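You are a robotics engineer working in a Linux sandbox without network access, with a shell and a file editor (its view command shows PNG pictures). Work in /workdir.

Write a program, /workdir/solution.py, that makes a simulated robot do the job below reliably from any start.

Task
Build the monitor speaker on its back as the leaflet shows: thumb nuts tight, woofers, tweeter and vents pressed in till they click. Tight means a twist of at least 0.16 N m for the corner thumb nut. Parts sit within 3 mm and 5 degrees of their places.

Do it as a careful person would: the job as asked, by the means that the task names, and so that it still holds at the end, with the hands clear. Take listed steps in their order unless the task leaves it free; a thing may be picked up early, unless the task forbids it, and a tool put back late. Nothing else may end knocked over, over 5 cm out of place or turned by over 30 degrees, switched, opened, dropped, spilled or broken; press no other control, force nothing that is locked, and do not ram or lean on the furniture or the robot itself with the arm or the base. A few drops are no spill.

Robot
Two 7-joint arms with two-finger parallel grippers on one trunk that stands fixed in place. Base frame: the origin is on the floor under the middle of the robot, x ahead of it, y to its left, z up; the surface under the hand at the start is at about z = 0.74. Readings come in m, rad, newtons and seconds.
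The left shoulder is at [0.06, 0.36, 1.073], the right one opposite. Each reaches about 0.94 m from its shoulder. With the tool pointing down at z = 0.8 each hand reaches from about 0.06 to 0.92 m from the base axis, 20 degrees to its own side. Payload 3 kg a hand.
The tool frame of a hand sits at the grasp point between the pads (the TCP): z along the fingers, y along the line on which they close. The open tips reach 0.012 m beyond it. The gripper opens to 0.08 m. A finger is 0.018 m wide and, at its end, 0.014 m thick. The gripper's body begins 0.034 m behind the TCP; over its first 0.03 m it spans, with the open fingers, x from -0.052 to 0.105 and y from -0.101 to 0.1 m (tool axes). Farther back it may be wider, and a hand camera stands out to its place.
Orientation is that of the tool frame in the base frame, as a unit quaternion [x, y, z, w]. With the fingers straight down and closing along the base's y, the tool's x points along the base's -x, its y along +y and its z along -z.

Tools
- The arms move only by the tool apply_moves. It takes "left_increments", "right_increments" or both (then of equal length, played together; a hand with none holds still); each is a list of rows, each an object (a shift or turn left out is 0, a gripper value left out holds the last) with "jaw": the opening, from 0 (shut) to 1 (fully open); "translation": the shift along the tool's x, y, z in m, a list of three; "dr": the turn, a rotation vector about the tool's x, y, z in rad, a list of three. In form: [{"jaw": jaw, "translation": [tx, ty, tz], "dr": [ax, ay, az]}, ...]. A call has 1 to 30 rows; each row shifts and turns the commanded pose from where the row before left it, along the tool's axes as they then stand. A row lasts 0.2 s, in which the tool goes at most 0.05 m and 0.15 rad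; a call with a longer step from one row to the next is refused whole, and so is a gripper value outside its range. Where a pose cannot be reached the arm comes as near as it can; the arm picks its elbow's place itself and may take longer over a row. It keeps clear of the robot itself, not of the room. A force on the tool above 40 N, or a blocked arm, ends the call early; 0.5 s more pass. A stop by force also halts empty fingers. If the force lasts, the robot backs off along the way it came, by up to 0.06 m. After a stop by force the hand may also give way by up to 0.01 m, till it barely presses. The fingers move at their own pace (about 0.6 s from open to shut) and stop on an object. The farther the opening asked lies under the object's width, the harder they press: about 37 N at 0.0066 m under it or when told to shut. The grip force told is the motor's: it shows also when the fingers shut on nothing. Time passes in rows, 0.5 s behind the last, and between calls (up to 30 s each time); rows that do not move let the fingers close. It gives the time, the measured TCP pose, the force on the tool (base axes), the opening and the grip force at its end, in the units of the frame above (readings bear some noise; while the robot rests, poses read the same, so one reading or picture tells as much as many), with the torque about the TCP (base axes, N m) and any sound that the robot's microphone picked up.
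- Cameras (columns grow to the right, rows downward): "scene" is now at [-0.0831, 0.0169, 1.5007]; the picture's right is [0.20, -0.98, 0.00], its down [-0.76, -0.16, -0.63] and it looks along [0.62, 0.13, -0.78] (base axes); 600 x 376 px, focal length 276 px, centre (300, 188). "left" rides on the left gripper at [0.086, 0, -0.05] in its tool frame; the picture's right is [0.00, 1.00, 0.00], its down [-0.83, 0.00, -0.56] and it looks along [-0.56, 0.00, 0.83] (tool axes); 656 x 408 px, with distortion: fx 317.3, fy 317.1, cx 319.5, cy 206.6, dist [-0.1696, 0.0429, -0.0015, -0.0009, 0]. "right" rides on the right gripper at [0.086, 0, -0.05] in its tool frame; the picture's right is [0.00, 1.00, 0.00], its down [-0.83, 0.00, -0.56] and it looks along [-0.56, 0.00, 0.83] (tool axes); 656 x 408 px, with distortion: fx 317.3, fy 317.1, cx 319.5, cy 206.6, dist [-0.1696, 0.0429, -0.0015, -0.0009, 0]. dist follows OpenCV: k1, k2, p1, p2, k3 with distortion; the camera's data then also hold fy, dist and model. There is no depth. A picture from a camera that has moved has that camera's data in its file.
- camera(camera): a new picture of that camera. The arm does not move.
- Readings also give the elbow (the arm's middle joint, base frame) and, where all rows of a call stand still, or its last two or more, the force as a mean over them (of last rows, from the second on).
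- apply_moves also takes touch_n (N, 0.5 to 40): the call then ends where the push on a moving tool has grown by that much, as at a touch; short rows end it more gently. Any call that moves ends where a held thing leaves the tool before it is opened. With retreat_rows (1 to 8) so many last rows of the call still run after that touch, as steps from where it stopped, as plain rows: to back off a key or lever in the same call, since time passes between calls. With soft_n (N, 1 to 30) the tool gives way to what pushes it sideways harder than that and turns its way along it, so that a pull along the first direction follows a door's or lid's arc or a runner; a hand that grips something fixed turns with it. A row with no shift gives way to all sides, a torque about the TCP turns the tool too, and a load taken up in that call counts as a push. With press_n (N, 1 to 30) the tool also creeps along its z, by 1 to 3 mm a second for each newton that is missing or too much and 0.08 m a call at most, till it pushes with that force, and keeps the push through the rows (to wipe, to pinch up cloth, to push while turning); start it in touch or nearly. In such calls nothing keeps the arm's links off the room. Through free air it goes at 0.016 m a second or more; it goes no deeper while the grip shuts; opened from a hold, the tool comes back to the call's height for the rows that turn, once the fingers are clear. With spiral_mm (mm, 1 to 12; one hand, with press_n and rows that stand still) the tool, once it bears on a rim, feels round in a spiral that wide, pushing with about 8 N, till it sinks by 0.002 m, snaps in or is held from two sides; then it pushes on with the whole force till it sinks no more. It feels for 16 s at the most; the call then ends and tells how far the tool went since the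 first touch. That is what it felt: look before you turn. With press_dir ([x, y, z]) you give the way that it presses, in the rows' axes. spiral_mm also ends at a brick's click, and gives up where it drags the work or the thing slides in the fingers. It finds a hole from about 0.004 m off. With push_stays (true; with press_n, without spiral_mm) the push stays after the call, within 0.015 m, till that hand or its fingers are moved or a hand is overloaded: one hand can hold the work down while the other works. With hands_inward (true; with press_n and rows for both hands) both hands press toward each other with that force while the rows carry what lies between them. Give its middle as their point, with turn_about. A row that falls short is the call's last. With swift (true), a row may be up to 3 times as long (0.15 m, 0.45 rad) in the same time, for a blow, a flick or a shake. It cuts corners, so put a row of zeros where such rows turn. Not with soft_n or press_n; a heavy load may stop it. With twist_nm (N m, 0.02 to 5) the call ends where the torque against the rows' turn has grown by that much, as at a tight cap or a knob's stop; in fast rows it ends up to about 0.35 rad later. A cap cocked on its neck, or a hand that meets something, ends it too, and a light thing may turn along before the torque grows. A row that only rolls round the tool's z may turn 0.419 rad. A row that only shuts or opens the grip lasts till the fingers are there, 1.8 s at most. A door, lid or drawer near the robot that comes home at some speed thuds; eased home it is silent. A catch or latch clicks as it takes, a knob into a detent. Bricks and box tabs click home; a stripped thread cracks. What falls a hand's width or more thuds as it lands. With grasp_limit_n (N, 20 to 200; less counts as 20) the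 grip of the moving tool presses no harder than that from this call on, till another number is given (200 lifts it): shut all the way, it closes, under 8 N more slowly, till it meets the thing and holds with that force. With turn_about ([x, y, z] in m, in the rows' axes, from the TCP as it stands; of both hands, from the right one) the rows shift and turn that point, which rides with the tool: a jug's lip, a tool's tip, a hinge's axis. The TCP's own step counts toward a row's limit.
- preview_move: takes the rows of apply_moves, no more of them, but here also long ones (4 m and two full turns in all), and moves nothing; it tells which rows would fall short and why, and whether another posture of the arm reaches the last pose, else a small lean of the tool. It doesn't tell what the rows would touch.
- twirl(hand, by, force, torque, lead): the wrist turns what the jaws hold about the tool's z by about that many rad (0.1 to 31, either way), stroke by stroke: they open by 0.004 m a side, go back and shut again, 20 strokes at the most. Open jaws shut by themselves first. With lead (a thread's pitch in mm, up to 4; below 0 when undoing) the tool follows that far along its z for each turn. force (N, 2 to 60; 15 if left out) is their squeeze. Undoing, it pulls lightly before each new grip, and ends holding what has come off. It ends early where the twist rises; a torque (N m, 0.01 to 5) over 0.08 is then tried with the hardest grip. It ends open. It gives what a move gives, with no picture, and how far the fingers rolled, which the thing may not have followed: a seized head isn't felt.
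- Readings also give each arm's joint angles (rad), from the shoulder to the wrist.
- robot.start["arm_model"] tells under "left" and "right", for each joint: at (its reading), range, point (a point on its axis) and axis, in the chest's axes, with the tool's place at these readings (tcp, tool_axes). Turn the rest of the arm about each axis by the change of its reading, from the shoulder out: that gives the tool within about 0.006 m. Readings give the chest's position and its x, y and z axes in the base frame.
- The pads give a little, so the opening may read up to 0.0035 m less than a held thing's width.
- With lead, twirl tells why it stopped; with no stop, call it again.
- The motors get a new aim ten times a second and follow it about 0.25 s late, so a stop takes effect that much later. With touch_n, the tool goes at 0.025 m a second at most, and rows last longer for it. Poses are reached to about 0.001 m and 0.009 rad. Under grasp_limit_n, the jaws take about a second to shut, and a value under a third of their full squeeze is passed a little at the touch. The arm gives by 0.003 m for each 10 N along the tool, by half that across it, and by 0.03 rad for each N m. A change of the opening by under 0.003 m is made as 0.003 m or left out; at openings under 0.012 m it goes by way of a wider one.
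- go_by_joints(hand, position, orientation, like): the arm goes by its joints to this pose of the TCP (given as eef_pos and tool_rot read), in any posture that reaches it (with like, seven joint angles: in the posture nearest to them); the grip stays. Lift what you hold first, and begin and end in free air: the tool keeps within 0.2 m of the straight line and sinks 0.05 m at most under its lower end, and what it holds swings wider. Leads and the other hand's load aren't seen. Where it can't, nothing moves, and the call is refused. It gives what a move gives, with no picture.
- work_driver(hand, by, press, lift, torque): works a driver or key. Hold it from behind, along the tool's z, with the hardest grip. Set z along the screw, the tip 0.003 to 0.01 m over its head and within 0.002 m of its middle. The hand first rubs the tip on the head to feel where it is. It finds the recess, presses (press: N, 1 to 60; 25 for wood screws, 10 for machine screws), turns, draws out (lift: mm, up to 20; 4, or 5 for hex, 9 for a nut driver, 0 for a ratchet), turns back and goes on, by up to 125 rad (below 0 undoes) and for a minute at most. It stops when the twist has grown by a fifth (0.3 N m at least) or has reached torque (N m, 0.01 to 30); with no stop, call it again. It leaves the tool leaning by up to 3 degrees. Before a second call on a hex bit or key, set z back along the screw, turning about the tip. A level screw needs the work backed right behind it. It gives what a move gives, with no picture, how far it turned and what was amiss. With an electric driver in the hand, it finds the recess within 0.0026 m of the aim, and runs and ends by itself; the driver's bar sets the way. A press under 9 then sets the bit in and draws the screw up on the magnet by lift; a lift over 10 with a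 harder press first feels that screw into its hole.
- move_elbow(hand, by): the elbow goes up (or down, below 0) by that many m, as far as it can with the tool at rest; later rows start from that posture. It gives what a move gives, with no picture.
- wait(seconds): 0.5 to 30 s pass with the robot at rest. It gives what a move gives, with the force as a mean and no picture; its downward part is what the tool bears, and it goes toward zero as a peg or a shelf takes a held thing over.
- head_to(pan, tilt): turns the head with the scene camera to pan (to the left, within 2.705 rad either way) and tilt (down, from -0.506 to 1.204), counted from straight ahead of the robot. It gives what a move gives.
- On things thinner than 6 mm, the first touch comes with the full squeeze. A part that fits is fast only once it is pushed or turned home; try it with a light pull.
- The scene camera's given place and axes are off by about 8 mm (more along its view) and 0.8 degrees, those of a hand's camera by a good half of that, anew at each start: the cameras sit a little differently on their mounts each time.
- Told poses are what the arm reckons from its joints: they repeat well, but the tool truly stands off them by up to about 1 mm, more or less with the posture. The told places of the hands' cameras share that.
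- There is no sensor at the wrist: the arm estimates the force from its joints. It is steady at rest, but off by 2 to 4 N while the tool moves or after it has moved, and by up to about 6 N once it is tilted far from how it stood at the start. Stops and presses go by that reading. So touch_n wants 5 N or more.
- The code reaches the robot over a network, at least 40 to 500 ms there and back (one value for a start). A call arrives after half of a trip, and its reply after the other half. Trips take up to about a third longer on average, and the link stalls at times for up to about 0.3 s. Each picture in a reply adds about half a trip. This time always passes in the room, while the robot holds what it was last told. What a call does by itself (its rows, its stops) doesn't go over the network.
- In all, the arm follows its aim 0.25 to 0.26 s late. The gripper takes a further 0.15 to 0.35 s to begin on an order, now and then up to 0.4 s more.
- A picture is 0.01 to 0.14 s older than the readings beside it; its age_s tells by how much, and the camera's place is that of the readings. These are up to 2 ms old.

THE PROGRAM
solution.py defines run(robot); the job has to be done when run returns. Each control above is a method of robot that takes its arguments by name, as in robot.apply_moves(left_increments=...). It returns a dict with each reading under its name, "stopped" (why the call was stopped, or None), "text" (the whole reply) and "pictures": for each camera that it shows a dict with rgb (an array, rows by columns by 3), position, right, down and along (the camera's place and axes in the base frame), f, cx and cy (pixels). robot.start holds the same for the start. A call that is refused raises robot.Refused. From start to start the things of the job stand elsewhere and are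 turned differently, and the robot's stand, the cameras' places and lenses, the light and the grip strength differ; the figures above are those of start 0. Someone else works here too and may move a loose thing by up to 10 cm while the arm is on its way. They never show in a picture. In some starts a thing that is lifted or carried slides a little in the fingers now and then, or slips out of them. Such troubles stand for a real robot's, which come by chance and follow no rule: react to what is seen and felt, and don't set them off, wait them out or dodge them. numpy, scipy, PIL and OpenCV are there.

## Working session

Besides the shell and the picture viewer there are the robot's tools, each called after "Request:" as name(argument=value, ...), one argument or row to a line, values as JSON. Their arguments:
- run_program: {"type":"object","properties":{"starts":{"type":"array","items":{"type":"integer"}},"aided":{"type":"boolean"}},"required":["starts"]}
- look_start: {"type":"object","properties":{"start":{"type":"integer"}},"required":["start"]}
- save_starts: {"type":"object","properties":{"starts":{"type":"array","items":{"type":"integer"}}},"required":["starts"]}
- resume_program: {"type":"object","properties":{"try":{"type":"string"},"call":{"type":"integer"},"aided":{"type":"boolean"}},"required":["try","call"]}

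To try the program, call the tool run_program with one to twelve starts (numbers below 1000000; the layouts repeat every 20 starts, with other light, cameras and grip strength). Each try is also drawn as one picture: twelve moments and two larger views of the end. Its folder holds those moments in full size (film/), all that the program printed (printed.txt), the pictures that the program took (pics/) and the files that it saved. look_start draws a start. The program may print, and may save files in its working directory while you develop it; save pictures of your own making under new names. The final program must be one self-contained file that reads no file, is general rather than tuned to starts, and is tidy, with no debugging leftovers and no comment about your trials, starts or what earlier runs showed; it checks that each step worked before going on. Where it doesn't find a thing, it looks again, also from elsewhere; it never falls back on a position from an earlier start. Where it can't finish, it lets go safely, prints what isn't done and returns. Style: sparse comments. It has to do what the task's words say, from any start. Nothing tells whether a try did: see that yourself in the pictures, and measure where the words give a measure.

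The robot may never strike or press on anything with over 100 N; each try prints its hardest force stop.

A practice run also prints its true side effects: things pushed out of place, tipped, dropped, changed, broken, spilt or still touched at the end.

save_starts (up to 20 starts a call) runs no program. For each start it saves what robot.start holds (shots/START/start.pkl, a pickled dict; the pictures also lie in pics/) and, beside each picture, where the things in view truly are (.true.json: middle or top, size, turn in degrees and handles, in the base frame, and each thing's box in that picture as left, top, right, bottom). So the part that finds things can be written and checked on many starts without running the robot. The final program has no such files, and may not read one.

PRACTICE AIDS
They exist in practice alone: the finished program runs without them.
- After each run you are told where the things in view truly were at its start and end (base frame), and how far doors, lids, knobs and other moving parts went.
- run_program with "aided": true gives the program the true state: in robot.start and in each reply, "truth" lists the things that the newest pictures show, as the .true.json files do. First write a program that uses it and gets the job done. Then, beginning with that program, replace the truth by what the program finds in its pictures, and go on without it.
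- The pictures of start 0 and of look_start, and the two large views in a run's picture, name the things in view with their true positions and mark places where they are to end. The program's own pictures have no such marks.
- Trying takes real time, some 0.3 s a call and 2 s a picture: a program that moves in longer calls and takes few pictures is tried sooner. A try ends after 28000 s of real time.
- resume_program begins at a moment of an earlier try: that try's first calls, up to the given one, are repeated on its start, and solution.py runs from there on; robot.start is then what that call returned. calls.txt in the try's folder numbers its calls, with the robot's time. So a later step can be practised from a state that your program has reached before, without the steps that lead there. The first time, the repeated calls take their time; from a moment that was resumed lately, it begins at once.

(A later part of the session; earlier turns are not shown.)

```bash
cd /workdir && cat src/c_parts.py
```

```text
# ---------------------------------------------------------------- parts

CORNERS = [(a, b) for a in (-1, 1) for b in (-1, 1)]
BAFFLE_REST = TABLE + 23 * MM
FLOOR, POST_TOP, STUD_TOP, FACE = 14, 84, 105, 93
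GREEN = np.array([1, -0.4, 0.3])
YELLOW = np.array([-0.8, -0.2, 0.3])
ORANGE = np.array([-1, 0, 0.5])


def spot(x=0, y=0, z=0, yaw=0):
    """A pose from millimetres and degrees."""
    return flat(x * MM, y * MM, z * MM, yaw * DEG)


class Grip:
    """Where the tool sits on a part, how wide the part is there, how wide the fingers come, and how poor it is.

    If they come at a slant, they turn the part by that angle as they shut."""

    def __init__(self, T, width, opening, cost=0, slant=0):
        self.T, self.width, self.opening, self.cost, self.slant = T, width * MM, opening * MM, cost, slant

    def at(self, T, slant=0):
        return Grip(T, self.width / MM, min(self.opening / MM + 20 * abs(slant), 80), self.cost, slant)

    def on(self, T):
        """The tool's pose before it shuts on a part at T."""
        return nudge(T @ self.T, [0, 0, 0, self.slant, 0, 0])


def from_above(width, opening, z, yaws=range(0, 360, 15), x=0, frame=np.eye(4), cost=0):
    return [Grip(frame @ spot(x, 0, z, yaw) @ pose(R=DOWN), width, opening, cost) for yaw in yaws]


def top_edges(solid, eye, colour, crease, spacing):
    edges = box_edges(solid, eye, colour, crease, spacing)
    return edges[edges[:, 2] > solid.T[2, 3] + solid.half[2] - 1e-5]


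def circles(radius, *heights, n=12):
    return np.vstack([ring(radius, z, ANY, n=n)[:, :3] for z in heights])


def grid(*axes):
    return np.array(list(product(*axes))) * MM


def either_way_up(height):
    return [spot(), pose([0, 0, height * MM], DOWN)]


def beyond(x, y, half_x, half_y):
    return np.maximum(np.abs(x) - half_x, np.abs(y) - half_y)


def between(value, low, high):
    return (low <= value) & (value <= high)


class Part:
    """Sizes are in mm about the middle of the part's underside.

    Its signs pair regions, seen from above at its level, with the tints that they have or lack.
    It meets its seat when it is rim above it, and is swayed (mm, mm, degrees) to find the way in.
    Its spare grips only serve to move it out of a tight place.
    Its skin is points that show its tint from any side; turned over by a flip it is the same."""
    rest, turns, ends, least = spot(), range(0, 180, 10), (0,), 0.7
    symmetry, flips, hover, spare, tint = (0, 180), [spot()], 45, [], None
    soft, feet, slants = False, 0, (0, 15)
    in_hand = (4, 1, 4, 1, 6, 2)

    @property
    def body(self):
        return self.solids

    @cached_property
    def points(self):
        return np.vstack([solid.surface() for solid in self.body])

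    def pieces(self):
        return [(solid, self.tint) for solid in self.body]

    def as_held(self, grip, gap):
        return self

    def pinched(self, T, grip):
        """Whether the pads of a tool at T, in the part's frame, shut on its whole width."""
        x, y, z = apply(inv(T), self.points).T
        y = y[(np.abs(x) < 9 * MM) & (np.abs(y) < grip.opening / 2) & between(z, -9 * MM, 9.5 * MM)]
        return len(y) > 0 and np.ptp(y) > 0.92 * grip.width - 4 * MM

    def laid(self, grip):
        """How a hand with that grip can set the part on the level z = 0, tipped so little that it rights itself."""
        for tip in (0, 10, -10, 20, -20, 30, -30):
            T = nudge(self.rest @ grip.T, [0, 0, 0, 0, tip * DEG, 0]) @ inv(grip.T)
            T = raised(T, -apply(T, self.points)[:, 2].min() if tip else 0)
            short = 1.5 * MM - hand_bottom(T @ grip.T, grip.opening)
            if short < 4 * MM and tilt_of(T @ grip.T) < 52 * DEG:
                return raised(T, max(short, 0))

    def let_go(self, grip):
        """How far over its seat the part may be when the fingers open, the best first."""
        return [0.0]


class Round(Part):
    turns, symmetry = [0], range(0, 360, 15)
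    in_hand = (0.15, 0.5, 4, 0.3, 0.3, 0)
    sway = (1, 1, 0)


class Frame(Part):
    name, radius, least, tint = 'speaker frame', 0.13, 0.48, 'black'
    base = box(-114.7, 114.7, -59.7, 59.7, 0, FLOOR)
    posts = [piece for a, b in CORNERS for piece in (
        box(a * 99.5, a * 108.5, b * 44.4, b * 54.5, FLOOR, POST_TOP),
        box(a * 94.4, a * 100.5, b * 39.3, b * 45.4, FLOOR, POST_TOP),
        box(a * 94.4, a * 99, b * 52.7, b * 54.5, FLOOR, POST_TOP),
        box(a * 107.7, a * 109.5, b * 39.3, b * 44, FLOOR, POST_TOP))]
    studs = [drum(2.85, POST_TOP, STUD_TOP - 0.5, 104 * a, 49 * b) for a, b in CORNERS]
    pins = [drum(2.4, FLOOR, 21.4, 17 * a, 28 * a) for a in (-1, 1)]
    ridges = [ridge for a, b in CORNERS for ridge in (
        box(63 * a - 17.7, 63 * a + 17.7, 31.6 * b - 1.95, 31.6 * b + 1.95, FLOOR, 18),
        box(63 * a + 28 * b - 1.95, 63 * a + 28 * b + 1.95, -17.7, 17.7, FLOOR, 18))]
    solids = posts + studs
    body = [base] + studs + [box(a * 94, a * 110, b * 39, b * 55, FLOOR, POST_TOP) for a, b in CORNERS]
    level, turns = FLOOR, range(0, 180, 5)

    def signs(self, x, y):
        out = beyond(x, y, 115, 60)
        return [(out < -20, 'slate', True), (between(out, -12, 0), 'slate', True),
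                (between(out, 2, 14), 'slate', False)]

    def edges(self, eye):
        return np.vstack([box_edges(self.base, eye, DARK, spacing=6)]
                         + [box_edges(ridge, eye, DARK, spacing=8) for ridge in self.ridges]
                         + [drum_edges(pin, eye, LIGHT, n=12) for pin in self.pins]
                         + [drum_edges(stud, eye, ANY, n=10) for stud in self.studs]
                         + [top_edges(post, eye, ANY, ANY, 3) for post in self.posts]
                         + [box_edges(post, eye, ANY, spacing=7) for post in self.posts])


class Crossover(Part):
    name, radius, level = 'crossover board', 0.045, 2
    solids = [box(-25, 25, -36, 36, 0, 1.5), drum(11.4, 0, 20.3), drum(13.4, 18.3, 20.3),
              drum(4.8, 0, 11.8, -13, 26), drum(4.8, 0, 11.8, 13, -26)]
    grips = from_above(26, 44, 22, (90, 270)) + from_above(26, 44, 25, (0, 180))
    spare = from_above(26, 44, 25, cost=1)
    rim, sway = 7.5, (0.9, 0.9, 1)
    tint, skin = 'green', np.r_[grid((-23.5, 23.5), np.linspace(-34.5, 34.5, 7), [1]), grid((-12, 0, 12), (-34.5, 34.5), [1])]

    def signs(self, x, y):
        out, r = beyond(x, y, 25, 36), np.hypot(x, y)
        return [((out < 0) & (r > 18), 'green', True), (r < 10, 'green', False),
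                (between(out, 2, 10), 'green', False)]

    def edges(self, eye):
        coil = ring(13.4, 20.3, np.array([-0.5, 1, 0]))
        return np.vstack([box_edges(self.solids[0], eye, GREEN, spacing=3), coil[coil[:, 6:8] @ eye[:2] < 0]]
                         + [ring(2.75, 1.5, -GREEN, 17 * a, 28 * a, 12) for a in (-1, 1)]
                         + [drum_edges(cap, eye, YELLOW, n=12) for cap in self.solids[3:]])


class Pad(Part):
    name, radius, level, least = 'damping pad', 0.037, 28, 0.6
    grips = (from_above(48, 68, 19, (90, 270)) + from_above(48, 68, 22, (90, 270), cost=3)
             + from_above(56, 76, 19, (0, 180), -5, cost=0.5) + from_above(56, 76, 19, (0, 180), 5, cost=0.5))
    spare = [grip for a in (0, -12, 12, -24, 24) for grip in
             from_above(52, 76, 22, (90 + a, 270 + a), cost=1 + abs(a) / 12)
             + from_above(60, 80, 22, (a, 180 + a), cost=1 + abs(a) / 12)]
    soft, in_hand = True, (0.1, 0.3, 3, 0.2, 0.3, 0.3)
    rim, sway = 5.5, (1.5, 1.5, 0)
    tint, skin, flips = 'wool', grid((-21, 0, 21), (-25, 0, 25), (3, 27)), either_way_up(30)

    def __init__(self, x=24, y=28):
        self.block = box(-x, x, -y, y, 0, 30)
        self.solids = [box(2 - x, x - 2, 2 - y, y - 2, 2, 28)]

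    @property
    def body(self):
        return [self.block]

    def let_go(self, grip):
        return np.arange(0, 16, 5) * MM

    def as_held(self, grip, gap):
        half = gap / 2 / MM
        return Pad(x=half) if abs(grip.T[0, 1]) > 0.7 else Pad(y=half)

    def signs(self, x, y):
        out = beyond(x, y, 24, 28)
        return [(out < -10, 'felt', True), (between(out, -8, 0), 'felt', True),
                (between(out, 2, 10), 'felt', False), (between(out, 12, 22), 'felt', False)]

    def edges(self, eye):
        return box_edges(self.block, eye, ANY, spacing=3, rounding=4)


class Board(Part):
    grips, hover = from_above(6, 24, 65, (0, 180)), 115
    rim, sway, in_hand = 70, (0.4, 1.2, 0.3), (8, 0.2, 8, 0.1, 8, 0.1)
    tint, flips, slants = 'walnut', either_way_up(70), (0, 15, 30)

    def __init__(self, name, half):
        self.name, self.radius = name, half * MM
        self.solids = [box(-half, half, -3, 3, 0, 70)]
        flat_down = pose([0, 0, 35 * MM], rot([90 * DEG, 0, 0]))
        self.spare = [grip for x in (0, -0.35, 0.35, -0.7, 0.7)
                      for grip in from_above(70, 80, 0, (0, 180), x * half, flat_down, abs(x))]
        self.by_ends = [grip for end in (-90, 90) for x in (0, -18, 18) for grip in from_above(
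            6, 40, half - 5, (0, 180), x, pose([0, 0, 35 * MM], rot([0, end * DEG, 0])), abs(x) / 18)]
        self.skin = grid(np.linspace(1 - half, half - 1, 6), (-2, 2), (1, 35, 69))

    def let_go(self, grip):
        return np.arange(0, 40, 6) * MM

    def edges(self, eye):
        return box_edges(self.solids[0], eye, ANY, ANY, 3, 1)


class Rack(Part):
    """With the boards that stand in its slots."""
    name, radius, level, turns, least = 'board rack', 0.12, 26, range(0, 180, 5), 0.5
    ends, tint = (0, 180), 'walnut'
    slots = [spot(0, 45, 8), spot(0, 0, 8), spot(-58, -45, 8), spot(58, -45, 8)]
    body = [box(-105, 105, -59.5, 59.5, 0, 26)]

    def __init__(self, boards):
        self.solids = ([box(-105, 105, -59.5, 59.5, 0, 8)]
                       + [box(-105, 105, y + 3.8 * s, y + 11.4 * s, 8, 25.5) for y in (-45, 0, 45) for s in (-1, 1)]
                       + [board.solids[0].moved(slot) for board, slot in boards])

    def signs(self, x, y):
        out = beyond(x, y, 105, 60)
        return [(out < -20, 'wood', True), (between(out, -12, 0), 'wood', True),
                (between(out, 4, 30), 'wood', False)]

    def edges(self, eye):
        return np.vstack([box_edges(solid, eye, ANY, ANY, 8) for solid in self.solids])


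class Leaflet(Part):
    """It leans back from its front edge."""
    name, radius, level, turns = 'leaflet', 0.22, 0, range(-4, 5)
    solids = [box(-4, 2, -218, 218, 0, 310).moved(pose(R=rot([0, 26 * DEG, 0]))), box(0, 250, -250, 250, 0, 2)]

    def signs(self, x, y):
        return [(beyond(x, y, 2, 208) < 0, 'step', True), (beyond(x - 50, y, 35, 200) < 0, 'print', True),
                (beyond(x, np.abs(y) - 230, 2, 16) < 0, 'step', False)]


class Baffle(Part):
    """Its origin is in its face. It is held by the web between two of its holes."""
    name, radius, level, turns, rest = 'front baffle', 0.13, 23, range(0, 180, 5), spot(z=23)
    solids = [box(-115, 115, -60, 60, -9, 0)]
    grips, hover = from_above(26, 36, 3, (90, 270), 25.5) + from_above(26, 36, 3, (90, 270), -25.5), 110
    rim, sway, in_hand, feet = 21, (1, 1, 0.3), (4, 2, 4, 2, 6, 4), 14 * MM
    holes = [drum(radius, -9, 0.1, x, y) for radius, x, y in ((17, 0, 0), (27, -62, 0), (27, 62, 0), (11.5, 0, -36), (11.5, 0, 36))]
    tint, skin = 'cream', np.r_[grid(np.linspace(-113, 113, 9), (-58, 58), [0]), grid((-113, -26, 26, 113), (-20, 20), [0])]

    @cached_property
    def points(self):
        points = self.solids[0].surface()
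        return points[np.all([hole.distance(points + 1e-6 * UP) > 0 for hole in self.holes], 0)]

    def pieces(self):
        return super().pieces() + [(hole, 'hole') for hole in self.holes]

    def signs(self, x, y):
        out, r = beyond(x, y, 115, 60), np.hypot(np.abs(x) - 62, y)
        return [((out < 0) & (r > 30) & (np.abs(x) > 20), 'cream', True), (r < 25, 'cream', False),
                (between(out, 2, 12), 'cream', False)]

    def edges(self, eye):
        return np.vstack([box_edges(self.solids[0], eye, LIGHT, spacing=8), ring(17.05, 0, DARK)]
                         + [ring(3.55, 0, DARK, 104 * a, 49 * b, 12) for a, b in CORNERS]
                         + [ring(27.05, 0, DARK, x=62 * s, n=48) for s in (-1, 1)]
                         + [ring(11.57, 0, DARK, y=36 * s, n=24) for s in (-1, 1)])


class Nut(Round):
    name, radius, level, least = 'thumb nut', 0.012, 13.5, 0.62
    solids = [drum(11, 0, 13.2)]
    grips = from_above(22, 38, 15.5)
    rim, start, top = 10.5, 4.5, 13.2
    tint, skin, flips = 'steel', circles(9.5, 1, 12), either_way_up(13.2)

    def signs(self, x, y):
        r = np.hypot(x, y)
        return [(r < 2.5, 'pit', True), (between(r, 5, 9), 'steel', True), (between(r, 18, 24), 'bare', True)]

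    def edges(self, eye):
        rim = drum_edges(self.solids[0], eye, ANY, ANY)
        return np.vstack([rim[rim[:, 2] > 13 * MM], ring(3.25, 12.9, DARK, n=16)])


class Plug(Round):
    """It is set into its hole, and then pushed home on its flange by fingertips so far apart."""
    tint = 'black'

    def let_go(self, grip):
        return [max((self.rim + 13.5) * MM - grip.T[2, 3], 4 * MM)]


class Tweeter(Plug):
    name, radius, level = 'tweeter', 0.018, 23
    solids = [drum(17.8, 16.2, 22.9), drum(13.5, 0, 16.2)]
    grips = from_above(35.5, 52, 25)
    rim, top, apart, skin = 16.2, 23, 22, circles(16.8, 17, 22)

    def signs(self, x, y):
        r = np.hypot(x, y)
        return [(between(r, 11, 17), 'black', True), (between(r, 20, 28), 'black', False)]

    def edges(self, eye):
        return drum_edges(self.solids[0], eye, DARK, n=40)


class Woofer(Plug):
    name, radius, level = 'woofer', 0.03, 36
    solids = [drum(29, 29.7, 36), drum(18, 0, 29.7)]
    grips = from_above(58, 76, 38)
    rim, top, apart, skin = 29.7, 37.5, 48, circles(28, 30.5, 36)

    def signs(self, x, y):
        r = np.hypot(x, y)
        return [(between(r, 8, 19), 'wood', True), (between(r, 22, 28), 'black', True)]

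    def edges(self, eye):
        return np.vstack([drum_edges(drum(29, 29.7, 37), eye, DARK, n=48), ring(20.63, 36.1, ORANGE, n=48)])


class Vent(Plug):
    name, radius = 'bass vent', 0.02
    solids = [drum(12.1, 30, 37.7), drum(8.2, 0, 30)]
    grips = from_above(24, 42, 39)
    rim, top, apart, skin = 30, 38, 10, np.r_[circles(11.2, 31, 37, n=8), circles(7.3, 1, 15, n=8)]
    in_hand = (2, 0.5, 4, 1, 4, 0)

    def edges(self, eye):
        tube = drum_edges(self.solids[1], eye, DARK, n=24)
        edges = np.vstack([tube[tube[:, 2] < 29.9 * MM], drum_edges(self.solids[0], eye, DARK)])
        behind = edges[:, :3] + 3 * (edges[:, :3] - eye)
        return edges[~np.any([solid.hides(behind, eye, -0.8 * MM) for solid in self.solids], 0)]


class LyingVent(Vent):
    """It is taken by its tube, such that the flange stays free for the other hand."""
    level, turns, ends = 12, range(0, 360, 15), (0, 180)
    rest = pose([0, 0, 11 * MM], rot([0, 82.5 * DEG, 0])) @ spot(z=-19)
    grips = from_above(16, 34, 14.5, [0], -11, inv(rest))
    spare = from_above(44, 58, 14.5, range(0, 360, 90), 0, inv(rest), 0.5) + from_above(44, 58, 14.5, frame=inv(rest), cost=1.5)
    in_hand, by_flange = (3, 0.5, 3, 0, 5, 2), from_above(24, 42, 39, [180])
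    flips = [spot(yaw=yaw) for yaw in range(0, 360, 3)]

    def signs(self, x, y):
        out = np.minimum(beyond(x, y, 19, 8), beyond(x - 15, y, 4, 12))
        return [(out < 0, 'black', True), (between(out, 2, 6), 'black', False),
                (between(out, 8, 14), 'black', False)]


LEAFLET, FRAME, CROSSOVER, PAD, BAFFLE = Leaflet(), Frame(), Crossover(), Pad(), Baffle()
LONG_BOARD, SHORT_BOARD = Board('long side board', 98), Board('short side board', 43.5)
NUT, TWEETER, VENT, LYING_VENT, WOOFER = Nut(), Tweeter(), Vent(), LyingVent(), Woofer()


class Seat:
    """A part's place on the frame."""

    def __init__(self, part, *place):
        self.part, self.T = part, spot(*place)


STEPS = [[Seat(CROSSOVER, 0, 0, FLOOR)],
         [Seat(PAD, 63 * s, 0, FLOOR) for s in (-1, 1)],
         [Seat(LONG_BOARD, 0, 49 * s, FLOOR) for s in (-1, 1)],
         [Seat(SHORT_BOARD, 104 * s, 0, FLOOR, 90) for s in (-1, 1)],
         [Seat(BAFFLE, 0, 0, FACE)],
         [Seat(NUT, 104 * a, 49 * b, FACE) for a, b in CORNERS],
         [Seat(TWEETER, 0, 0, FACE - TWEETER.rim)],
         [Seat(VENT, 0, 36 * s, FACE - VENT.rim) for s in (-1, 1)],
         [Seat(WOOFER, 62 * s, 0, FACE - WOOFER.rim) for s in (-1, 1)]]
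SEATS = [seat for step in STEPS for seat in step]


class Speaker(Part):
    """The frame with the seats filled so far. Once the baffle is on, it is known by that."""
    name, radius, turns = FRAME.name, FRAME.radius, FRAME.turns

    def __init__(self, filled=()):
        self.filled = list(filled)
        self.closed = any(seat.part is BAFFLE for seat in filled)
        self.added = [solid.moved(seat.T) for seat in filled for solid in seat.part.solids]
        self.solids = FRAME.solids + self.added
        self.level, self.least = (FACE, 0.6) if self.closed else (FLOOR, FRAME.least)

    @property
    def body(self):
        return FRAME.body + self.added

    def pieces(self):
        return FRAME.pieces() + [(solid.moved(seat.T), tint) for seat in self.filled for solid, tint in seat.part.pieces()]

    def signs(self, x, y):
        if self.closed:
            return BAFFLE.signs(x, y)
        if not self.filled:
            return FRAME.signs(x, y)
        floor = (beyond(x, y, 115, 60) < 0) & (beyond(np.abs(x) - 63, y, 28, 32) > 0)
        return [CROSSOVER.signs(x, y)[0], (floor, 'bare', False), FRAME.signs(x, y)[2]]

    def edges(self, eye):
        if not self.closed:
            return FRAME.edges(eye)
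        edges = BAFFLE.edges(eye - FACE * MM * UP)
        edges[:, 2] += FACE * MM
        for solid in self.added:
            if solid.round:
                edges = edges[solid.distance(edges[:, :3]) > 1.5 * MM]
        return edges
```

```bash
cd /workdir && cat src/e_arm.py && cat dev_common.py && cat t_h5.py t_m1.py t_h3.py
```

```text
# ---------------------------------------------------------------- arms

class Trouble(Exception):
    """A step went wrong."""


class Hopeless(Trouble):
    """Trying again would not help."""


def upright(p, yaw, lean=(0, 0, 0)):
    """Tool pose with the fingers down, turned by yaw and then leaned (base axes)."""
    return pose(p, rot(lean) @ rz(yaw) @ DOWN)


def yaw_and_lean(T):
    axis = np.cross(-UP, T[:3, 2])
    lean = unit(axis) * np.arctan2(norm(axis), -T[2, 2])
    return yaw_of(rot(-lean) @ T[:3, :3] @ DOWN), lean


def rows_through(poses):
    steps = [offset(a, b) for a, b in zip(poses, poses[1:])]
    return [{'translation': step[:3].tolist(), 'dr': step[3:].tolist()} for step in steps]


def rolling(angle):
    n = int(abs(angle) / 0.41) + 1
    return [{'dr': [0, 0, angle / n]}] * n


def swaying(sway, n, grow=1.0):
    """Small offsets of the tool that sweep the play of a part over its seat, from and to rest."""
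    k = np.arange(1, n + 1)
    size = grow * np.minimum(1, np.minimum(k, n - k) / 3)
    periods = (6.5, 6.5, 10) if sway[0] == sway[1] else (11, 6, 8.5)
    x, y, turn = (size * a * np.sin(2 * np.pi * k / period + phase)
                  for a, period, phase in zip(sway, periods, (np.pi / 2, 0, 0)))
    return [spot(*values) for values in zip(x, y, 0 * k, turn)]


class Arm:
    REACH, INNER, WRIST, TOOL = 0.775, 0.305, 150 * DEG, 0.24
    POSTURE = [-0.78, -0.5, 0, 2.6, 0, 1, -0.78]

    def __init__(self, robot, readings, side):
        self.robot, self.readings, self.side = robot, readings, side
        self.sign = 1 if side == 'left' else -1
        self.shoulder = np.array([0.06, 0.36 * self.sign])
        self.home = upright([0.3, 0.6 * self.sign, 1.05], 0)
        self.lens_fix, self.white = np.eye(4), None
        self.aim = self.pose
        self.load = self.grip = None
        self.clicks, self.unreached = 0, []

    def read(self, name):
        return self.readings[f'{self.side}_{name}']

    @property
    def pose(self):
        return pose(self.read('eef_pos'), Rotation.from_quat(self.read('tool_rot')).as_matrix())

    @property
    def gap(self):
        return self.read('finger_gap')

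    @property
    def hand(self):
        return [solid.moved(self.pose) for solid in HAND_BODY + fingers(self.gap)]

    def over(self, goal):
        return self.pose[2, 3] - goal[2, 3]

    def holds(self, grip):
        if self.read('finger_force') <= 1.5:
            self.readings.update(self.robot.wait(seconds=0.5), stopped=self.readings['stopped'])
        return 3 * MM < self.gap < grip.width + 3 * MM and self.read('finger_force') > 1.5

    def call(self, control, **arguments):
        try:
            reply = getattr(self.robot, control)(**arguments)
        except self.robot.Refused as refusal:
            raise Trouble(f'{control} was refused: {refusal}')
        self.readings.update(reply)
        self.clicks += 'snap' in reply['text']
        if self.load:
            self.load.T = self.pose @ inv(self.grip.T)
            if not self.holds(self.grip):
                lost, self.load, self.aim = self.load, None, self.pose
                lost.state = 'lost'
                raise Trouble(f'the {lost.part.name} slipped out of the fingers')
        return reply

    def play(self, rows, **options):
        return self.call('apply_moves', **{self.side + '_increments': rows}, **options)

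    def look(self):
        picture = self.call('camera', camera=self.side)['pictures'][self.side]
        view = View(picture, self.lens_fix, self.pose, self.gap, self.white)
        view.carried = self.load.body if self.load else []
        return view

    @property
    def twist(self):
        """The upper arm's roll. It creeps as the arm works, until the wrist runs out of turn."""
        return abs(self.read('joint angles')[2])

    def lift_elbow(self):
        if self.twist > 0.5:
            with suppress(Trouble):
                self.call('move_elbow', hand=self.side, by=0.3)

    def unwind(self):
        if self.twist > 0.4 and not self.load:
            with suppress(Trouble):
                self.call('go_by_joints', hand=self.side, position=self.home[:3, 3].tolist(),
                          orientation=Rotation.from_matrix(self.home[:3, :3]).as_quat().tolist(), like=self.POSTURE)
                self.aim = self.pose

    def wrist_point(self, T):
        return T[:2, 3] - self.TOOL * T[:2, 2]

    def stretch(self, T):
        return norm(self.wrist_point(T) - self.shoulder) + 0.09 * tilt_of(T) ** 2

    def wrist(self, p, yaw):
        """The last joint's turn away from the middle of its range."""
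        d = p[:2] - self.shoulder
        return wrap(yaw - np.arctan2(d[1], d[0]) + self.sign * 45 * DEG)

    def strain(self, T):
        """Small where the pose is easy for the arm, infinite where it is out of reach."""
        stretch, wrist = self.stretch(T), abs(self.wrist(T[:3, 3], yaw_and_lean(T)[0]))
        if not self.INNER < stretch < self.REACH or wrist > self.WRIST or self.wrist_point(T)[0] < 0.2:
            return np.inf
        if sum(norm(T[:2, 3] - U[:2, 3]) < 0.02 and norm(offset(T, U)[3:]) < 0.5 for U in self.unreached) > 1:
            return np.inf
        return (wrist / self.WRIST) ** 2 + ramp(stretch, 0.68, self.REACH) + ramp(stretch, 0.34, self.INNER)

    def path(self, start, goal, step):
        """Poses from start to goal that keep off the shoulder and turn the way that the wrist allows."""
        (yaw0, lean0), (yaw1, lean1) = yaw_and_lean(start), yaw_and_lean(goal)
        p0, p1 = start[:3, 3], goal[:3, 3]
        turn = wrap(yaw1 - yaw0)
        if abs(turn) > 0.3 or norm(p1 - p0) > 0.05:
            swing = wrap(self.wrist(p0, 0) - self.wrist(p1, 0))
            turn = self.wrist(p1, yaw1) - self.wrist(p0, yaw0) + swing
        angle = abs(turn) + norm(lean1 - lean0)
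        n = int(np.ceil(max(norm(p1 - p0) / step, angle / min(0.14, 10 * step), 1)))
        poses = [upright(p0 + t * (p1 - p0), yaw0 + t * turn, lean0 + t * (lean1 - lean0))
                 for t in np.linspace(0, 1, n + 1)]
        spokes = [self.wrist_point(T) - self.shoulder for T in poses]
        least = min(self.INNER, norm(spokes[0]), norm(spokes[-1]))
        poses = [shifted(T, [*unit(d) * max(0, least - norm(d)), 0]) for T, d in zip(poses, spokes)]
        if any(norm(offset(a, b)[:3]) > 0.049 for a, b in zip(poses, poses[1:])):
            return self.path(start, goal, 0.8 * step)
        return poses[1:]

    def move(self, *goals, step=0.045, opening=None, **options):
        """Goes through the goals, and tells whether it got there without a stop."""
        poses = [self.aim]
        for goal in goals:
            poses += self.path(poses[-1], goal, step)
        rows = rows_through(poses)
        if opening is not None:
            rows[0]['jaw'] = min(opening / 0.08, 1)
        for i in range(0, len(rows), 30):
            stopped = self.play(rows[i:i + 30], **options)['stopped']
            if stopped:
                break
        off = offset(poses[-1], self.pose)
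        arrived = not stopped and norm(off[:3]) < 5 * MM and norm(off[3:]) < 0.03
        self.aim = poses[-1] if arrived else self.pose
        return arrived

    def go(self, goal, **options):
        """The force reading is rough while the arm moves, so one stop is not yet an obstacle."""
        if not self.move(goal, **options) and not self.move(goal, **{**options, 'touch_n': 9}):
            self.unreached += [goal] * (0 if self.twist > 1 else 1 if self.readings['stopped'] else 2)
            raise Trouble(f'the {self.side} arm did not get where it was sent')

    def rise(self, height):
        self.go(backed(self.aim, height), step=0.015)

    def settle(self, goal):
        """Goes to the goal and works off what the joints' friction leaves of the way."""
        self.go(goal, touch_n=12)
        for _ in range(3):
            off = offset(goal, self.pose)
            if norm(off[:2]) < 0.45 * MM and abs(off[5]) < 0.004:
                break
            self.aim = nudge(goal, off / 2)
            self.go(goal)

    def lower(self, goal, force=7):
        """Goes down onto the goal, or until it touches. Gives the height that is left."""
        for _ in range(3):
            before = self.over(goal)
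            self.move(goal, step=0.005, touch_n=force)
            if not 2.5 * MM < self.over(goal) < before - 1 * MM:
                break
        return self.over(goal)

    def press(self, force, offsets, **options):
        reply = self.play(rows_through([np.eye(4), *offsets]), press_n=force, **options)
        self.aim = self.pose
        return reply

    def roll(self, angle, before=(), **options):
        """Turns about the fingers' axis, clockwise from above, after the rows given."""
        self.play([*before, *rolling(angle), {}, {}], **options)
        self.aim = nudge(self.aim, [0, 0, 0, 0, 0, angle])

    def stroke(self, angle, force):
        """Opens, turns back by the angle, grips and turns on with a slight push. Tells whether it has hold."""
        self.aim = nudge(self.aim, [0, 0, 0, 0, 0, -angle])
        self.roll(angle, [{'jaw': 0.38}, {'translation': [0, 0, -1 * MM]}, *rolling(-angle), {'jaw': 0},
                          {'translation': [0, 0, 1 * MM]}], grasp_limit_n=force)
        return self.gap > 15 * MM

    def meets_twist(self, torque):
        """Whether what is between the fingers resists a turn with that torque."""
        reply = self.call('twirl', hand=self.side, by=0.6, force=40, torque=torque)
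        self.aim = self.pose
        return 'rose to the torque' in reply['text']

    def jaw(self, opening, **options):
        if self.play([{'jaw': min(opening / 0.08, 1)}], **options)['stopped']:
            self.aim = self.pose

    def take(self, thing, grip):
        x, _, z = offset(grip.on(thing.T), self.pose)[:3]
        self.play([{'jaw': 0}, *[{}] * (5 if thing.part.soft else 0)], grasp_limit_n=20 if thing.part.soft else 200)
        if grip.slant:
            self.rise(15 * MM)
        if not self.holds(grip):
            self.jaw(grip.opening)
            raise Trouble(f'the fingers missed the {thing.part.name}')
        self.load, self.grip = thing, grip.at(nudge(grip.T, [x, 0, z, 0, 0, 0]))

    def release(self):
        thing, self.load = self.load, None
        self.jaw(self.grip.width + 10 * MM)
        return thing


import pickle,os,time,traceback,builtins
np.set_printoptions(precision=2,suppress=True,linewidth=170)
LOG=open('log.txt','w'); NPIC=[0]; NCALL=[0]; JOB=[None]; QUIET=[0]
def log(*a): builtins.print(*a,file=LOG,flush=True)
def print(*a):
    log('PRINT',*a)
    if a[0]!='inspect': builtins.print(*a)
def pstr(T): return '%s %s'%((T[:3,3]*1e3).round(1),(rotvec(T[:3,:3])/DEG).round(1))
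def pid(p): return ('speaker',[ALLSEATS.index(s) for s in p.filled]) if isinstance(p,Speaker) else ('rack',[(b.T,b.half) for b in p.solids]) if isinstance(p,Rack) else ('pad',p.block.half[:2]*1e3) if isinstance(p,Pad) and p is not PAD else [k for k,v in globals().items() if v is p and k.isupper()][0]
ALLSEATS=[s for st in STEPS for s in st]
def keep(view,item=None):
    os.makedirs('dbg',exist_ok=True)
    if not hasattr(view,'n'):
        NPIC[0]+=1; view.n=NPIC[0]; view.items=[]
    if item: view.items.append((pid(item[0]),item[1],[(b.T,b.half,b.round) for b in item[2]]))
    pickle.dump(dict(pic=view.pic,fix=inv(view.told)@view.T,tool=view.tool,gap=view.gap,white=view.white,items=view.items[-3:],side=view.side),open('dbg/%03d.pkl'%view.n,'wb'))
    return view.n
_call=Arm.call
def call(a,control,**k):
    NCALL[0]+=1
    try: r=_call(a,control,**k)
    except Trouble as t: log('  #%d'%NCALL[0],control,'TROUBLE',t,a.pose[:3,3]*1e3,a.readings['text'].split('head pan')[-1][22:].replace('\n','|')); raise
    if control=='camera': a.lastpic=r['pictures'][a.side]
    else:
        extra=r['text'].split('head pan')[-1].split('\n',1)[1:]; extra=extra[0].replace('\n',' | ') if extra else ''
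        extra=extra.replace('; the commanded pose now lies on the row\'s line, as far along as the tool got','').replace('the force on the tool changed by as much as was asked','TOUCH')
        import re; extra=re.sub(r'stops so far.*? N( \| )?','',extra).replace('; the commanded pose is now the measured one','').replace(' (left hand)','').replace(' (right hand)','')
        n=len(k.get(a.side+'_increments',()))
        log('  #%d %.0fs'%(NCALL[0],r['t']),a.side[0],control if not n else 'x%d'%n,' '.join('%s=%.3g'%(x[:5],y) for x,y in k.items() if isinstance(y,(int,float))),(a.pose[:3,3]*1e3).round(1),'%.1f'%(yaw_and_lean(a.pose)[0]/DEG),np.round(a.read('force')),'g%.1f %.0fN'%(a.gap*1e3,a.read('finger_force')),'m%.2f'%a.read('moment')[2],'J%.1f,%.1f'%(a.read('joint angles')[2],a.read('joint angles')[4]),extra)
    return r
Arm.call=call
_look=Arm.look
def look(a):
    v=_look(a); v.pic=a.lastpic; v.gap=a.gap; v.side=a.side; keep(v); return v
Arm.look=look
_locate,_held=locate,locate_held
def locate(view,part,T,radius=0.008,turn=0.0,freedom=ON_TABLE,solids=()):
    f=_locate(view,part,T,radius,turn,freedom,solids)
    if not QUIET[0]: log(' loc',keep(view,(part,f.T,solids)),part.name,(f.T[:3,3]-T[:3,3])*1e3,rotvec(f.T[:3,:3]@T[:3,:3].T)/DEG,'%.2f n%d'%(f.share,f.count))
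    return f
def locate_held(view,part,T,tool,freedom,solids=()):
    f=_held(view,part,T,tool,freedom,solids)
    log(' held',keep(view,(part,f.T,solids)),part.name,pstr(inv(tool)@f.T@inv(T)@tool),'%.2f n%d'%(f.share,f.count)); return f
_find=Plan.find
def find(s,part,count=1,*a):
    QUIET[0]=1; r=_find(s,part,count,*a); QUIET[0]=0
    log(' find',part.name,count,[(T[:2,3].round(3).tolist(),round(yaw_of(T)/DEG)) for T in r]); return r
Plan.find=find
def save_state(j):
    def th(t): return t and (pid(t.part),t.T,t.slot)
    os.makedirs('state',exist_ok=True)
    pickle.dump(dict(arms=[(a.lens_fix,a.white,a.aim) for a in j.arms],speaker=j.speaker.T,rack=j.rack.T,leaflet=j.leaflet and j.leaflet.T,loose=[th(t) for t in j.loose if t.state!='lost'],filled=[ALLSEATS.index(s) for s in j.filled],clutter=j.clutter,room=j.room),open('state/%d.pkl'%NCALL[0],'wb'))
def traced(cls,name):
    f=getattr(cls,name)
    def g(s,*a,**k):
        if name=='fill': save_state(s); log('======',NCALL[0],a[0].part.name,a[0].T[:2,3]*1e3)
        else: log('--',name,*[x.side if isinstance(x,Arm) else x.part.name if isinstance(x,Thing) else '' for x in a])
        r=f(s,*a,**k)
        if name in('watch','sway_down','calibrate'): log('   ->',r*1e3 if name=='watch' else r,pstr(inv(s.speaker.T)@a[0].load.T) if name!='calibrate' else pstr(a[0].lens_fix))
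        return r
    setattr(cls,name,g)
for n in 'fill pick relay hand_over approach aim_at sway_down watch tighten inspect press_home look_for survey set_down calibrate retrieve hunt'.split(): traced(Job,n)
_hi,_hf=Hunt.__init__,Hunt.find
def hi(s,views,part,things,strangers):
    s.inputs=dict(views=[v.n for v in views],part=pid(part),things=[(pid(t.part),t.T) for t in things],strangers=strangers); _hi(s,views,part,things,strangers)
def hf(s,middle,half):
    m,T=_hf(s,middle,half); os.makedirs('hunts',exist_ok=True); c=apply(T,(s.part.points.min(0)+s.part.points.max(0))/2)
    tr=[x for x in JOB[0].arms[0].readings.get('truth',[]) if s.part.name in x['name']]
    pickle.dump(dict(s.inputs,middle=np.array(middle),half=half,T=T,merit=m,truth=tr),open('hunts/%d.pkl'%NCALL[0],'wb'))
    tr=min(tr,key=lambda x:norm(x['centre']-c)) if tr else None
    log('PRINT hunt #%d'%NCALL[0],s.part.name,len(s.views),'merit %.2f'%m,(c*1e3).round(),'tilt %.0f'%(np.arccos(T[2,2])/DEG),tr and (((c-tr['centre'])*1e3).round(),tr['tilt'])); return m,T
Hunt.__init__,Hunt.find=hi,hf
RESUME=None
_begin=Job.begin
def begin(j):
    JOB[0]=j
    if not RESUME: return _begin(j)
    d=pickle.load(open('/workdir/runs/%s/state/%d.pkl'%RESUME,'rb')); NCALL[0]=RESUME[1]
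    for a,x in zip(j.arms,d['arms']): a.lens_fix,a.white,a.aim=x
    j.filled=[ALLSEATS[i] for i in d['filled']]; j.speaker=Thing(Speaker(j.filled),d['speaker']); j.rack=Thing(Rack([]),d['rack'])
    j.leaflet=None if d['leaflet'] is None else Thing(LEAFLET,d['leaflet']); j.loose=[Thing(globals()[p],T,s) for p,T,s in d['loose']]; j.clutter,j.room=d['clutter'],d['room']; j.strangers=j.clutter
    f=Job.fill; Job.fill=lambda s,seat: None if seat in s.filled else f(s,seat)
Job.begin=begin
_run=run
def run(robot):
    t=time.time()
    try: _run(robot)
    except Exception: log(traceback.format_exc()); builtins.print(traceback.format_exc()[-600:])
    log('real %.0f'%(time.time()-t))
from t_h3 import *
import time
from multiprocessing import Pool
def one(f):
    d,h=hunt_of(f); t=time.time(); np.random.seed(0); m,T=h.find(d['middle'],d['half']); e=err(d,h.part,T)
    return '%s/%s %s v%d %.2f e%.0f,%.0f%s'%(f.split('/')[1].replace('_start','_'),f.split('/')[-1][:-4],h.part.name.split()[0 if h.part.name[0] in 'ls' else -1][:5],len(h.views),m,*e,' BAD' if e[0]>4 or e[1]>7 else '')
if __name__=='__main__':
    fs=[f for p in sys.argv[1:] for f in sorted(glob.glob('runs/%s*/hunts/*.pkl'%p),key=lambda f:(f.split('/')[1],int(f.split('/')[-1][:-4])))]
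    with Pool(2) as P: R=P.map(one,fs)
    for i in range(0,len(R),3): print(' | '.join(R[i:i+3]))
from dbg import *
class FakeRobot:
    start=pickle.load(open('shots/0/start.pkl','rb'))
def restore(run,call=None):
    fs=sorted(glob.glob(rundir(run)+'/state/*.pkl'),key=lambda f:int(f.split('/')[-1][:-4]))
    d=pickle.load(open(fs[0] if call is None else rundir(run)+'/state/%d.pkl'%call,'rb')); j=Job(FakeRobot)
    for a,x in zip(j.arms,d['arms']): a.lens_fix,a.white,a.aim=x
    j.filled=[ALLSEATS[i] for i in d['filled']]; j.speaker=Thing(Speaker(j.filled),d['speaker'])
    j.leaflet=None if d['leaflet'] is None else Thing(LEAFLET,d['leaflet']); j.loose=[Thing(globals()[p],T,s) for p,T,s in d['loose']]; j.clutter,j.room=d['clutter'],d['room']
    j.rack=Thing(Rack([(t.part,t.slot) for t in j.loose if t.slot is not None]),d['rack']); j.name=run
    return j
def views_of(j,run,ns):
    V=[]
    for n in ns:
        v=load(run,n); a=j.arms[v.extra['side']=='right']; v.T=v.told@a.lens_fix; v.white=a.white; V.append((a,v))
    return V
if __name__=='__main__':
    run='024_start118'; j=restore(run); V=views_of(j,run,range(1,9))
    P=Plan([v for a,v in V],j.solids(*[t for t in j.loose if t.part in(LYING_VENT,NUT)]))
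    for s,T in P.matches(LYING_VENT,6):
        f=P.confirm(LYING_VENT,T); print(round(s,2),T[:2,3],f.share,f.count)
    seen,t=P.tints(12); im=np.dstack([t['black'],t['black'],seen*1.0])[100:300,280:480]
    cv2.imwrite('v/a.png',cv2.resize((im*255).astype(np.uint8),None,fx=3,fy=3,interpolation=0))
from t_m1 import *
def hunt_of(f):
    run=f.split('/')[1]; d=pickle.load(open(f,'rb')); V=[load(run,n) for n in d['views']]; j=restore(run)
    for v in V: a=j.arms[v.extra['side']=='right']; v.T=v.told@a.lens_fix; v.white=a.white
    return d,Hunt(V,unpid(d['part']),[Thing(unpid(p),T) for p,T in d['things']],d['strangers'])
def err(d,part,T):
    c=apply(T,(part.points.min(0)+part.points.max(0))/2)
    if not d['truth']: return 99,99
    tr=min(d['truth'],key=lambda x:norm(x['centre']-c)); t=np.arccos(T[2,2])/DEG; u=tr['tilt']
    if len(part.flips)==2: u=min(u,180-u)
    return norm(c-tr['centre'])*1e3,abs(t-u)
if __name__=='__main__':
    ims=[]
    for a in sys.argv[2:]:
        r,n=a.split('/'); d,h=hunt_of('runs/%s/hunts/%s.pkl'%(r,n)); m,T=h.find(d['middle'],d['half']); print(a,m,err(d,h.part,T)); A=[];Bm=[]
        for v,(on,bes) in list(zip(h.views,h.maps))[-6:]:
            S=int(sys.argv[1]); c=v.project(apply(T,h.middle)).astype(int); x0,y0=np.clip(c-S//2,0,v.size-S); crop=(x0,y0,x0+S,y0+S)
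            A.append(draw(v,[(h.part,T,h.solids)],crop,260/S)); Bm.append(cv2.resize(np.dstack([on*255]*3).astype(np.uint8)[y0:y0+S,x0:x0+S],A[-1].shape[1::-1]))
        while len(A)<6: A.append(0*A[0]); Bm.append(0*A[0])
        ims+=A+Bm
    sheet(ims,6)
```

```bash
cd /workdir && grep -n "^def \|^class \|^    def " src/a_geom.py src/b_vision.py && sed -n '/^def fit/,/^def calibrate/p' src/b_vision.py
```

```text
src/a_geom.py:21:def rot(vector):
src/a_geom.py:25:def rotvec(R):
src/a_geom.py:29:def rz(angle):
src/a_geom.py:33:def pose(p=(0, 0, 0), R=None):
src/a_geom.py:41:def flat(x, y, z, yaw=0.0):
src/a_geom.py:45:def inv(T):
src/a_geom.py:49:def apply(T, points):
src/a_geom.py:53:def nudge(T, step):
src/a_geom.py:58:def shifted(T, by):
src/a_geom.py:62:def raised(T, height):
src/a_geom.py:66:def backed(T, distance):
src/a_geom.py:71:def plumb(T):
src/a_geom.py:76:def offset(a, b):
src/a_geom.py:82:def tilt_of(T):
src/a_geom.py:86:def yaw_of(T):
src/a_geom.py:90:def wrap(angle, period=2 * np.pi):
src/a_geom.py:94:def norm(v):
src/a_geom.py:98:def unit(v):
src/b_vision.py:3:class Solid:
src/b_vision.py:6:    def __init__(self, T, half, round=False):
src/b_vision.py:9:    def moved(self, T):
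src/b_vision.py:12:    def distance(self, points):
src/b_vision.py:20:    def hides(self, points, eye, margin):
src/b_vision.py:34:    def surface(self, spacing=0.006):
src/b_vision.py:43:def box(x0, x1, y0, y1, z0, z1):
src/b_vision.py:49:def drum(radius, z0, z1, x=0, y=0):
src/b_vision.py:53:def fingers(gap):
src/b_vision.py:67:def hand_boxes(gap):
src/b_vision.py:72:def hand_bottom(T, gap):
src/b_vision.py:77:def hand_distance(T, gap, points):
src/b_vision.py:88:class View:
src/b_vision.py:91:    def __init__(self, picture, lens_fix=None, tool=None, gap=None, white=None):
src/b_vision.py:106:    def eye(self):
src/b_vision.py:109:    def image(self, blur=0.0):
src/b_vision.py:114:    def grain(self, p):
src/b_vision.py:118:    def smooth_at(self, p):
src/b_vision.py:121:    def project(self, points, T=None):
src/b_vision.py:133:    def inside(self, uv, border=3):
src/b_vision.py:136:    def sees(self, points, solids=()):
src/b_vision.py:142:    def table_colour(self):
src/b_vision.py:156:def sample(image, uv, how=cv2.INTER_LINEAR):
src/b_vision.py:170:def edge_rows(points, tangents, outward, colour):
src/b_vision.py:175:def ring(radius, z, colour, x=0, y=0, n=32):
src/b_vision.py:181:def segment(a, b, outward, colour, spacing=4, least=2):
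src/b_vision.py:188:def drum_edges(solid, eye, colour, crease=None, n=32):
src/b_vision.py:209:def box_edges(solid, eye, colour, crease=None, spacing=4, rounding=0, least=2):
src/b_vision.py:232:def placed_edges(view, part, T, solids):
src/b_vision.py:246:def contrast(change, colour):
src/b_vision.py:251:def find_edges(image, edges, uv, normal, reach):
src/b_vision.py:266:def solve(residuals, x, scale, prior, rounds=4):
src/b_vision.py:277:class Fit:
src/b_vision.py:280:    def __init__(self, T, share=0.0, count=0, marks=None):
src/b_vision.py:283:    def shows(self, part, strictness=1.0):
src/b_vision.py:291:def edge_marks(view, image, part, T, solids, reach):
src/b_vision.py:302:def fit(views, part, T, freedom=ON_TABLE, solids=(), about=None):
src/b_vision.py:311:    def at(x):
src/b_vision.py:314:    def residuals(x):
src/b_vision.py:328:def search(view, part, guesses, shifts, solids=()):
src/b_vision.py:346:def lattice(radius, step, first=(1, 0, 0), second=(0, 1, 0)):
src/b_vision.py:352:def locate(view, part, T, radius=0.008, turn=0.0, freedom=ON_TABLE, solids=()):
src/b_vision.py:360:def locate_held(view, part, T, tool, freedom, solids=()):
src/b_vision.py:376:def calibrate(fits):
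src/b_vision.py:381:    def residuals(x):
def fit(views, part, T, freedom=ON_TABLE, solids=(), about=None):
    """Settles the part's edges on those of the pictures.

    The freedom is in mm and degrees, along the base's axes or those of the pose named by about."""
    about = pose(T[:3, 3]) if about is None else about
    prior = np.array(freedom) * np.repeat([MM, DEG], 3)
    basis, prior = np.eye(6)[prior > 0], prior[prior > 0]
    local, x, images = inv(about) @ T, np.zeros(len(prior)), [view.smooth_at(T[:3, 3]) for view in views]

    def at(x):
        return nudge(about, x @ basis) @ local

    def residuals(x):
        return np.concatenate([((view.project(apply(at(x), points)) - uv) * normal).sum(1) / view.grain(T[:3, 3])
                               for view, points, uv, normal in marks])

    for reach in (4, 2.5, 1.5):
        counts, marks = zip(*(edge_marks(view, image, part, at(x), solids, reach) for view, image in zip(views, images)))
        marks = [m for m in marks if m]
        if not marks:
            return Fit(T)
        x = solve(residuals, x, 0.25 * reach, prior)
    count = int((np.abs(residuals(x)) < 0.8).sum())
    return Fit(at(x), count / sum(counts), count, marks)


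def search(view, part, guesses, shifts, solids=()):
    """The best match of the part's edges among the guessed poses, each tried at all the shifts."""
    grain = view.grain(guesses[0][:3, 3])
    best, image = (-1.0, guesses[0]), view.smooth_at(guesses[0][:3, 3])
    for T in guesses:
        edges, uv, normal = placed_edges(view, part, T, solids)
        if len(edges) < 8:
            continue
        keep = np.linspace(0, len(edges) - 1, min(len(edges), 160)).astype(int)
        edges, normal = edges[keep], 1.3 * grain * normal[keep]
        uv = view.project(apply(T, edges[:, :3]) + shifts[:, None])
        change = sample(image, uv + normal) - sample(image, uv - normal)
        score = (np.tanh(contrast(change, edges[:, 9:]) / 0.2) * view.inside(uv)).sum(1) / (len(edges) + 10)
        if score.max() > best[0]:
            best = score.max(), shifted(T, shifts[score.argmax()])
    return best[1]


def lattice(radius, step, first=(1, 0, 0), second=(0, 1, 0)):
    a, b = np.meshgrid(*[np.arange(-radius, radius + step / 2, step)] * 2)
    keep = np.hypot(a, b) <= radius * 1.05
    return np.outer(a[keep], first) + np.outer(b[keep], second)


def locate(view, part, T, radius=0.008, turn=0.0, freedom=ON_TABLE, solids=()):
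    """Finds a part that stands within the radius and the turn of the pose T."""
    step = max(1.5 * norm(view.eye - T[:3, 3]) / view.focal[0], 0.7 * MM, radius / 12)
    n = int(turn * part.radius / step / 1.3)
    guesses = [pose(T[:3, 3], rz(a) @ T[:3, :3]) for a in np.arange(-n, n + 1) * turn / max(n, 1)]
    return fit([view], part, search(view, part, guesses, lattice(radius, step), solids), freedom, solids)


def locate_held(view, part, T, tool, freedom, solids=()):
    """Finds a part in the fingers. It counts as having slid from T only where that fits clearly better."""
    best = fit([view], part, T, freedom, solids, tool)
    for slide, sideways, pivot in ((12 * MM, 0, 0), (4 * MM, 1, 6 * DEG), (12 * MM, 1, 24 * DEG)):
        if best.share < (0.72 if sideways else 0.85):
            step = max(1.5 * norm(view.eye - tool[:3, 3]) / view.focal[0], 0.7 * MM, sideways * slide / 10)
            n = int(pivot * part.radius / step / 1.5)
            turns = np.arange(-n, n + 1) * pivot / max(n, 1)
            guesses = [nudge(tool, [0, 0, 0, 0, a, 0]) @ inv(tool) @ T for a in turns]
            shifts = np.unique(lattice(slide, step, sideways * tool[:3, 0], tool[:3, 2]), axis=0)
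            found = fit([view], part, search(view, part, guesses, shifts, solids), freedom, solids, tool)
            if found.share > best.share + (0.1 if sideways else 0.04) and found.count > best.count:
                best = found
    return best


def calibrate(fits):
```

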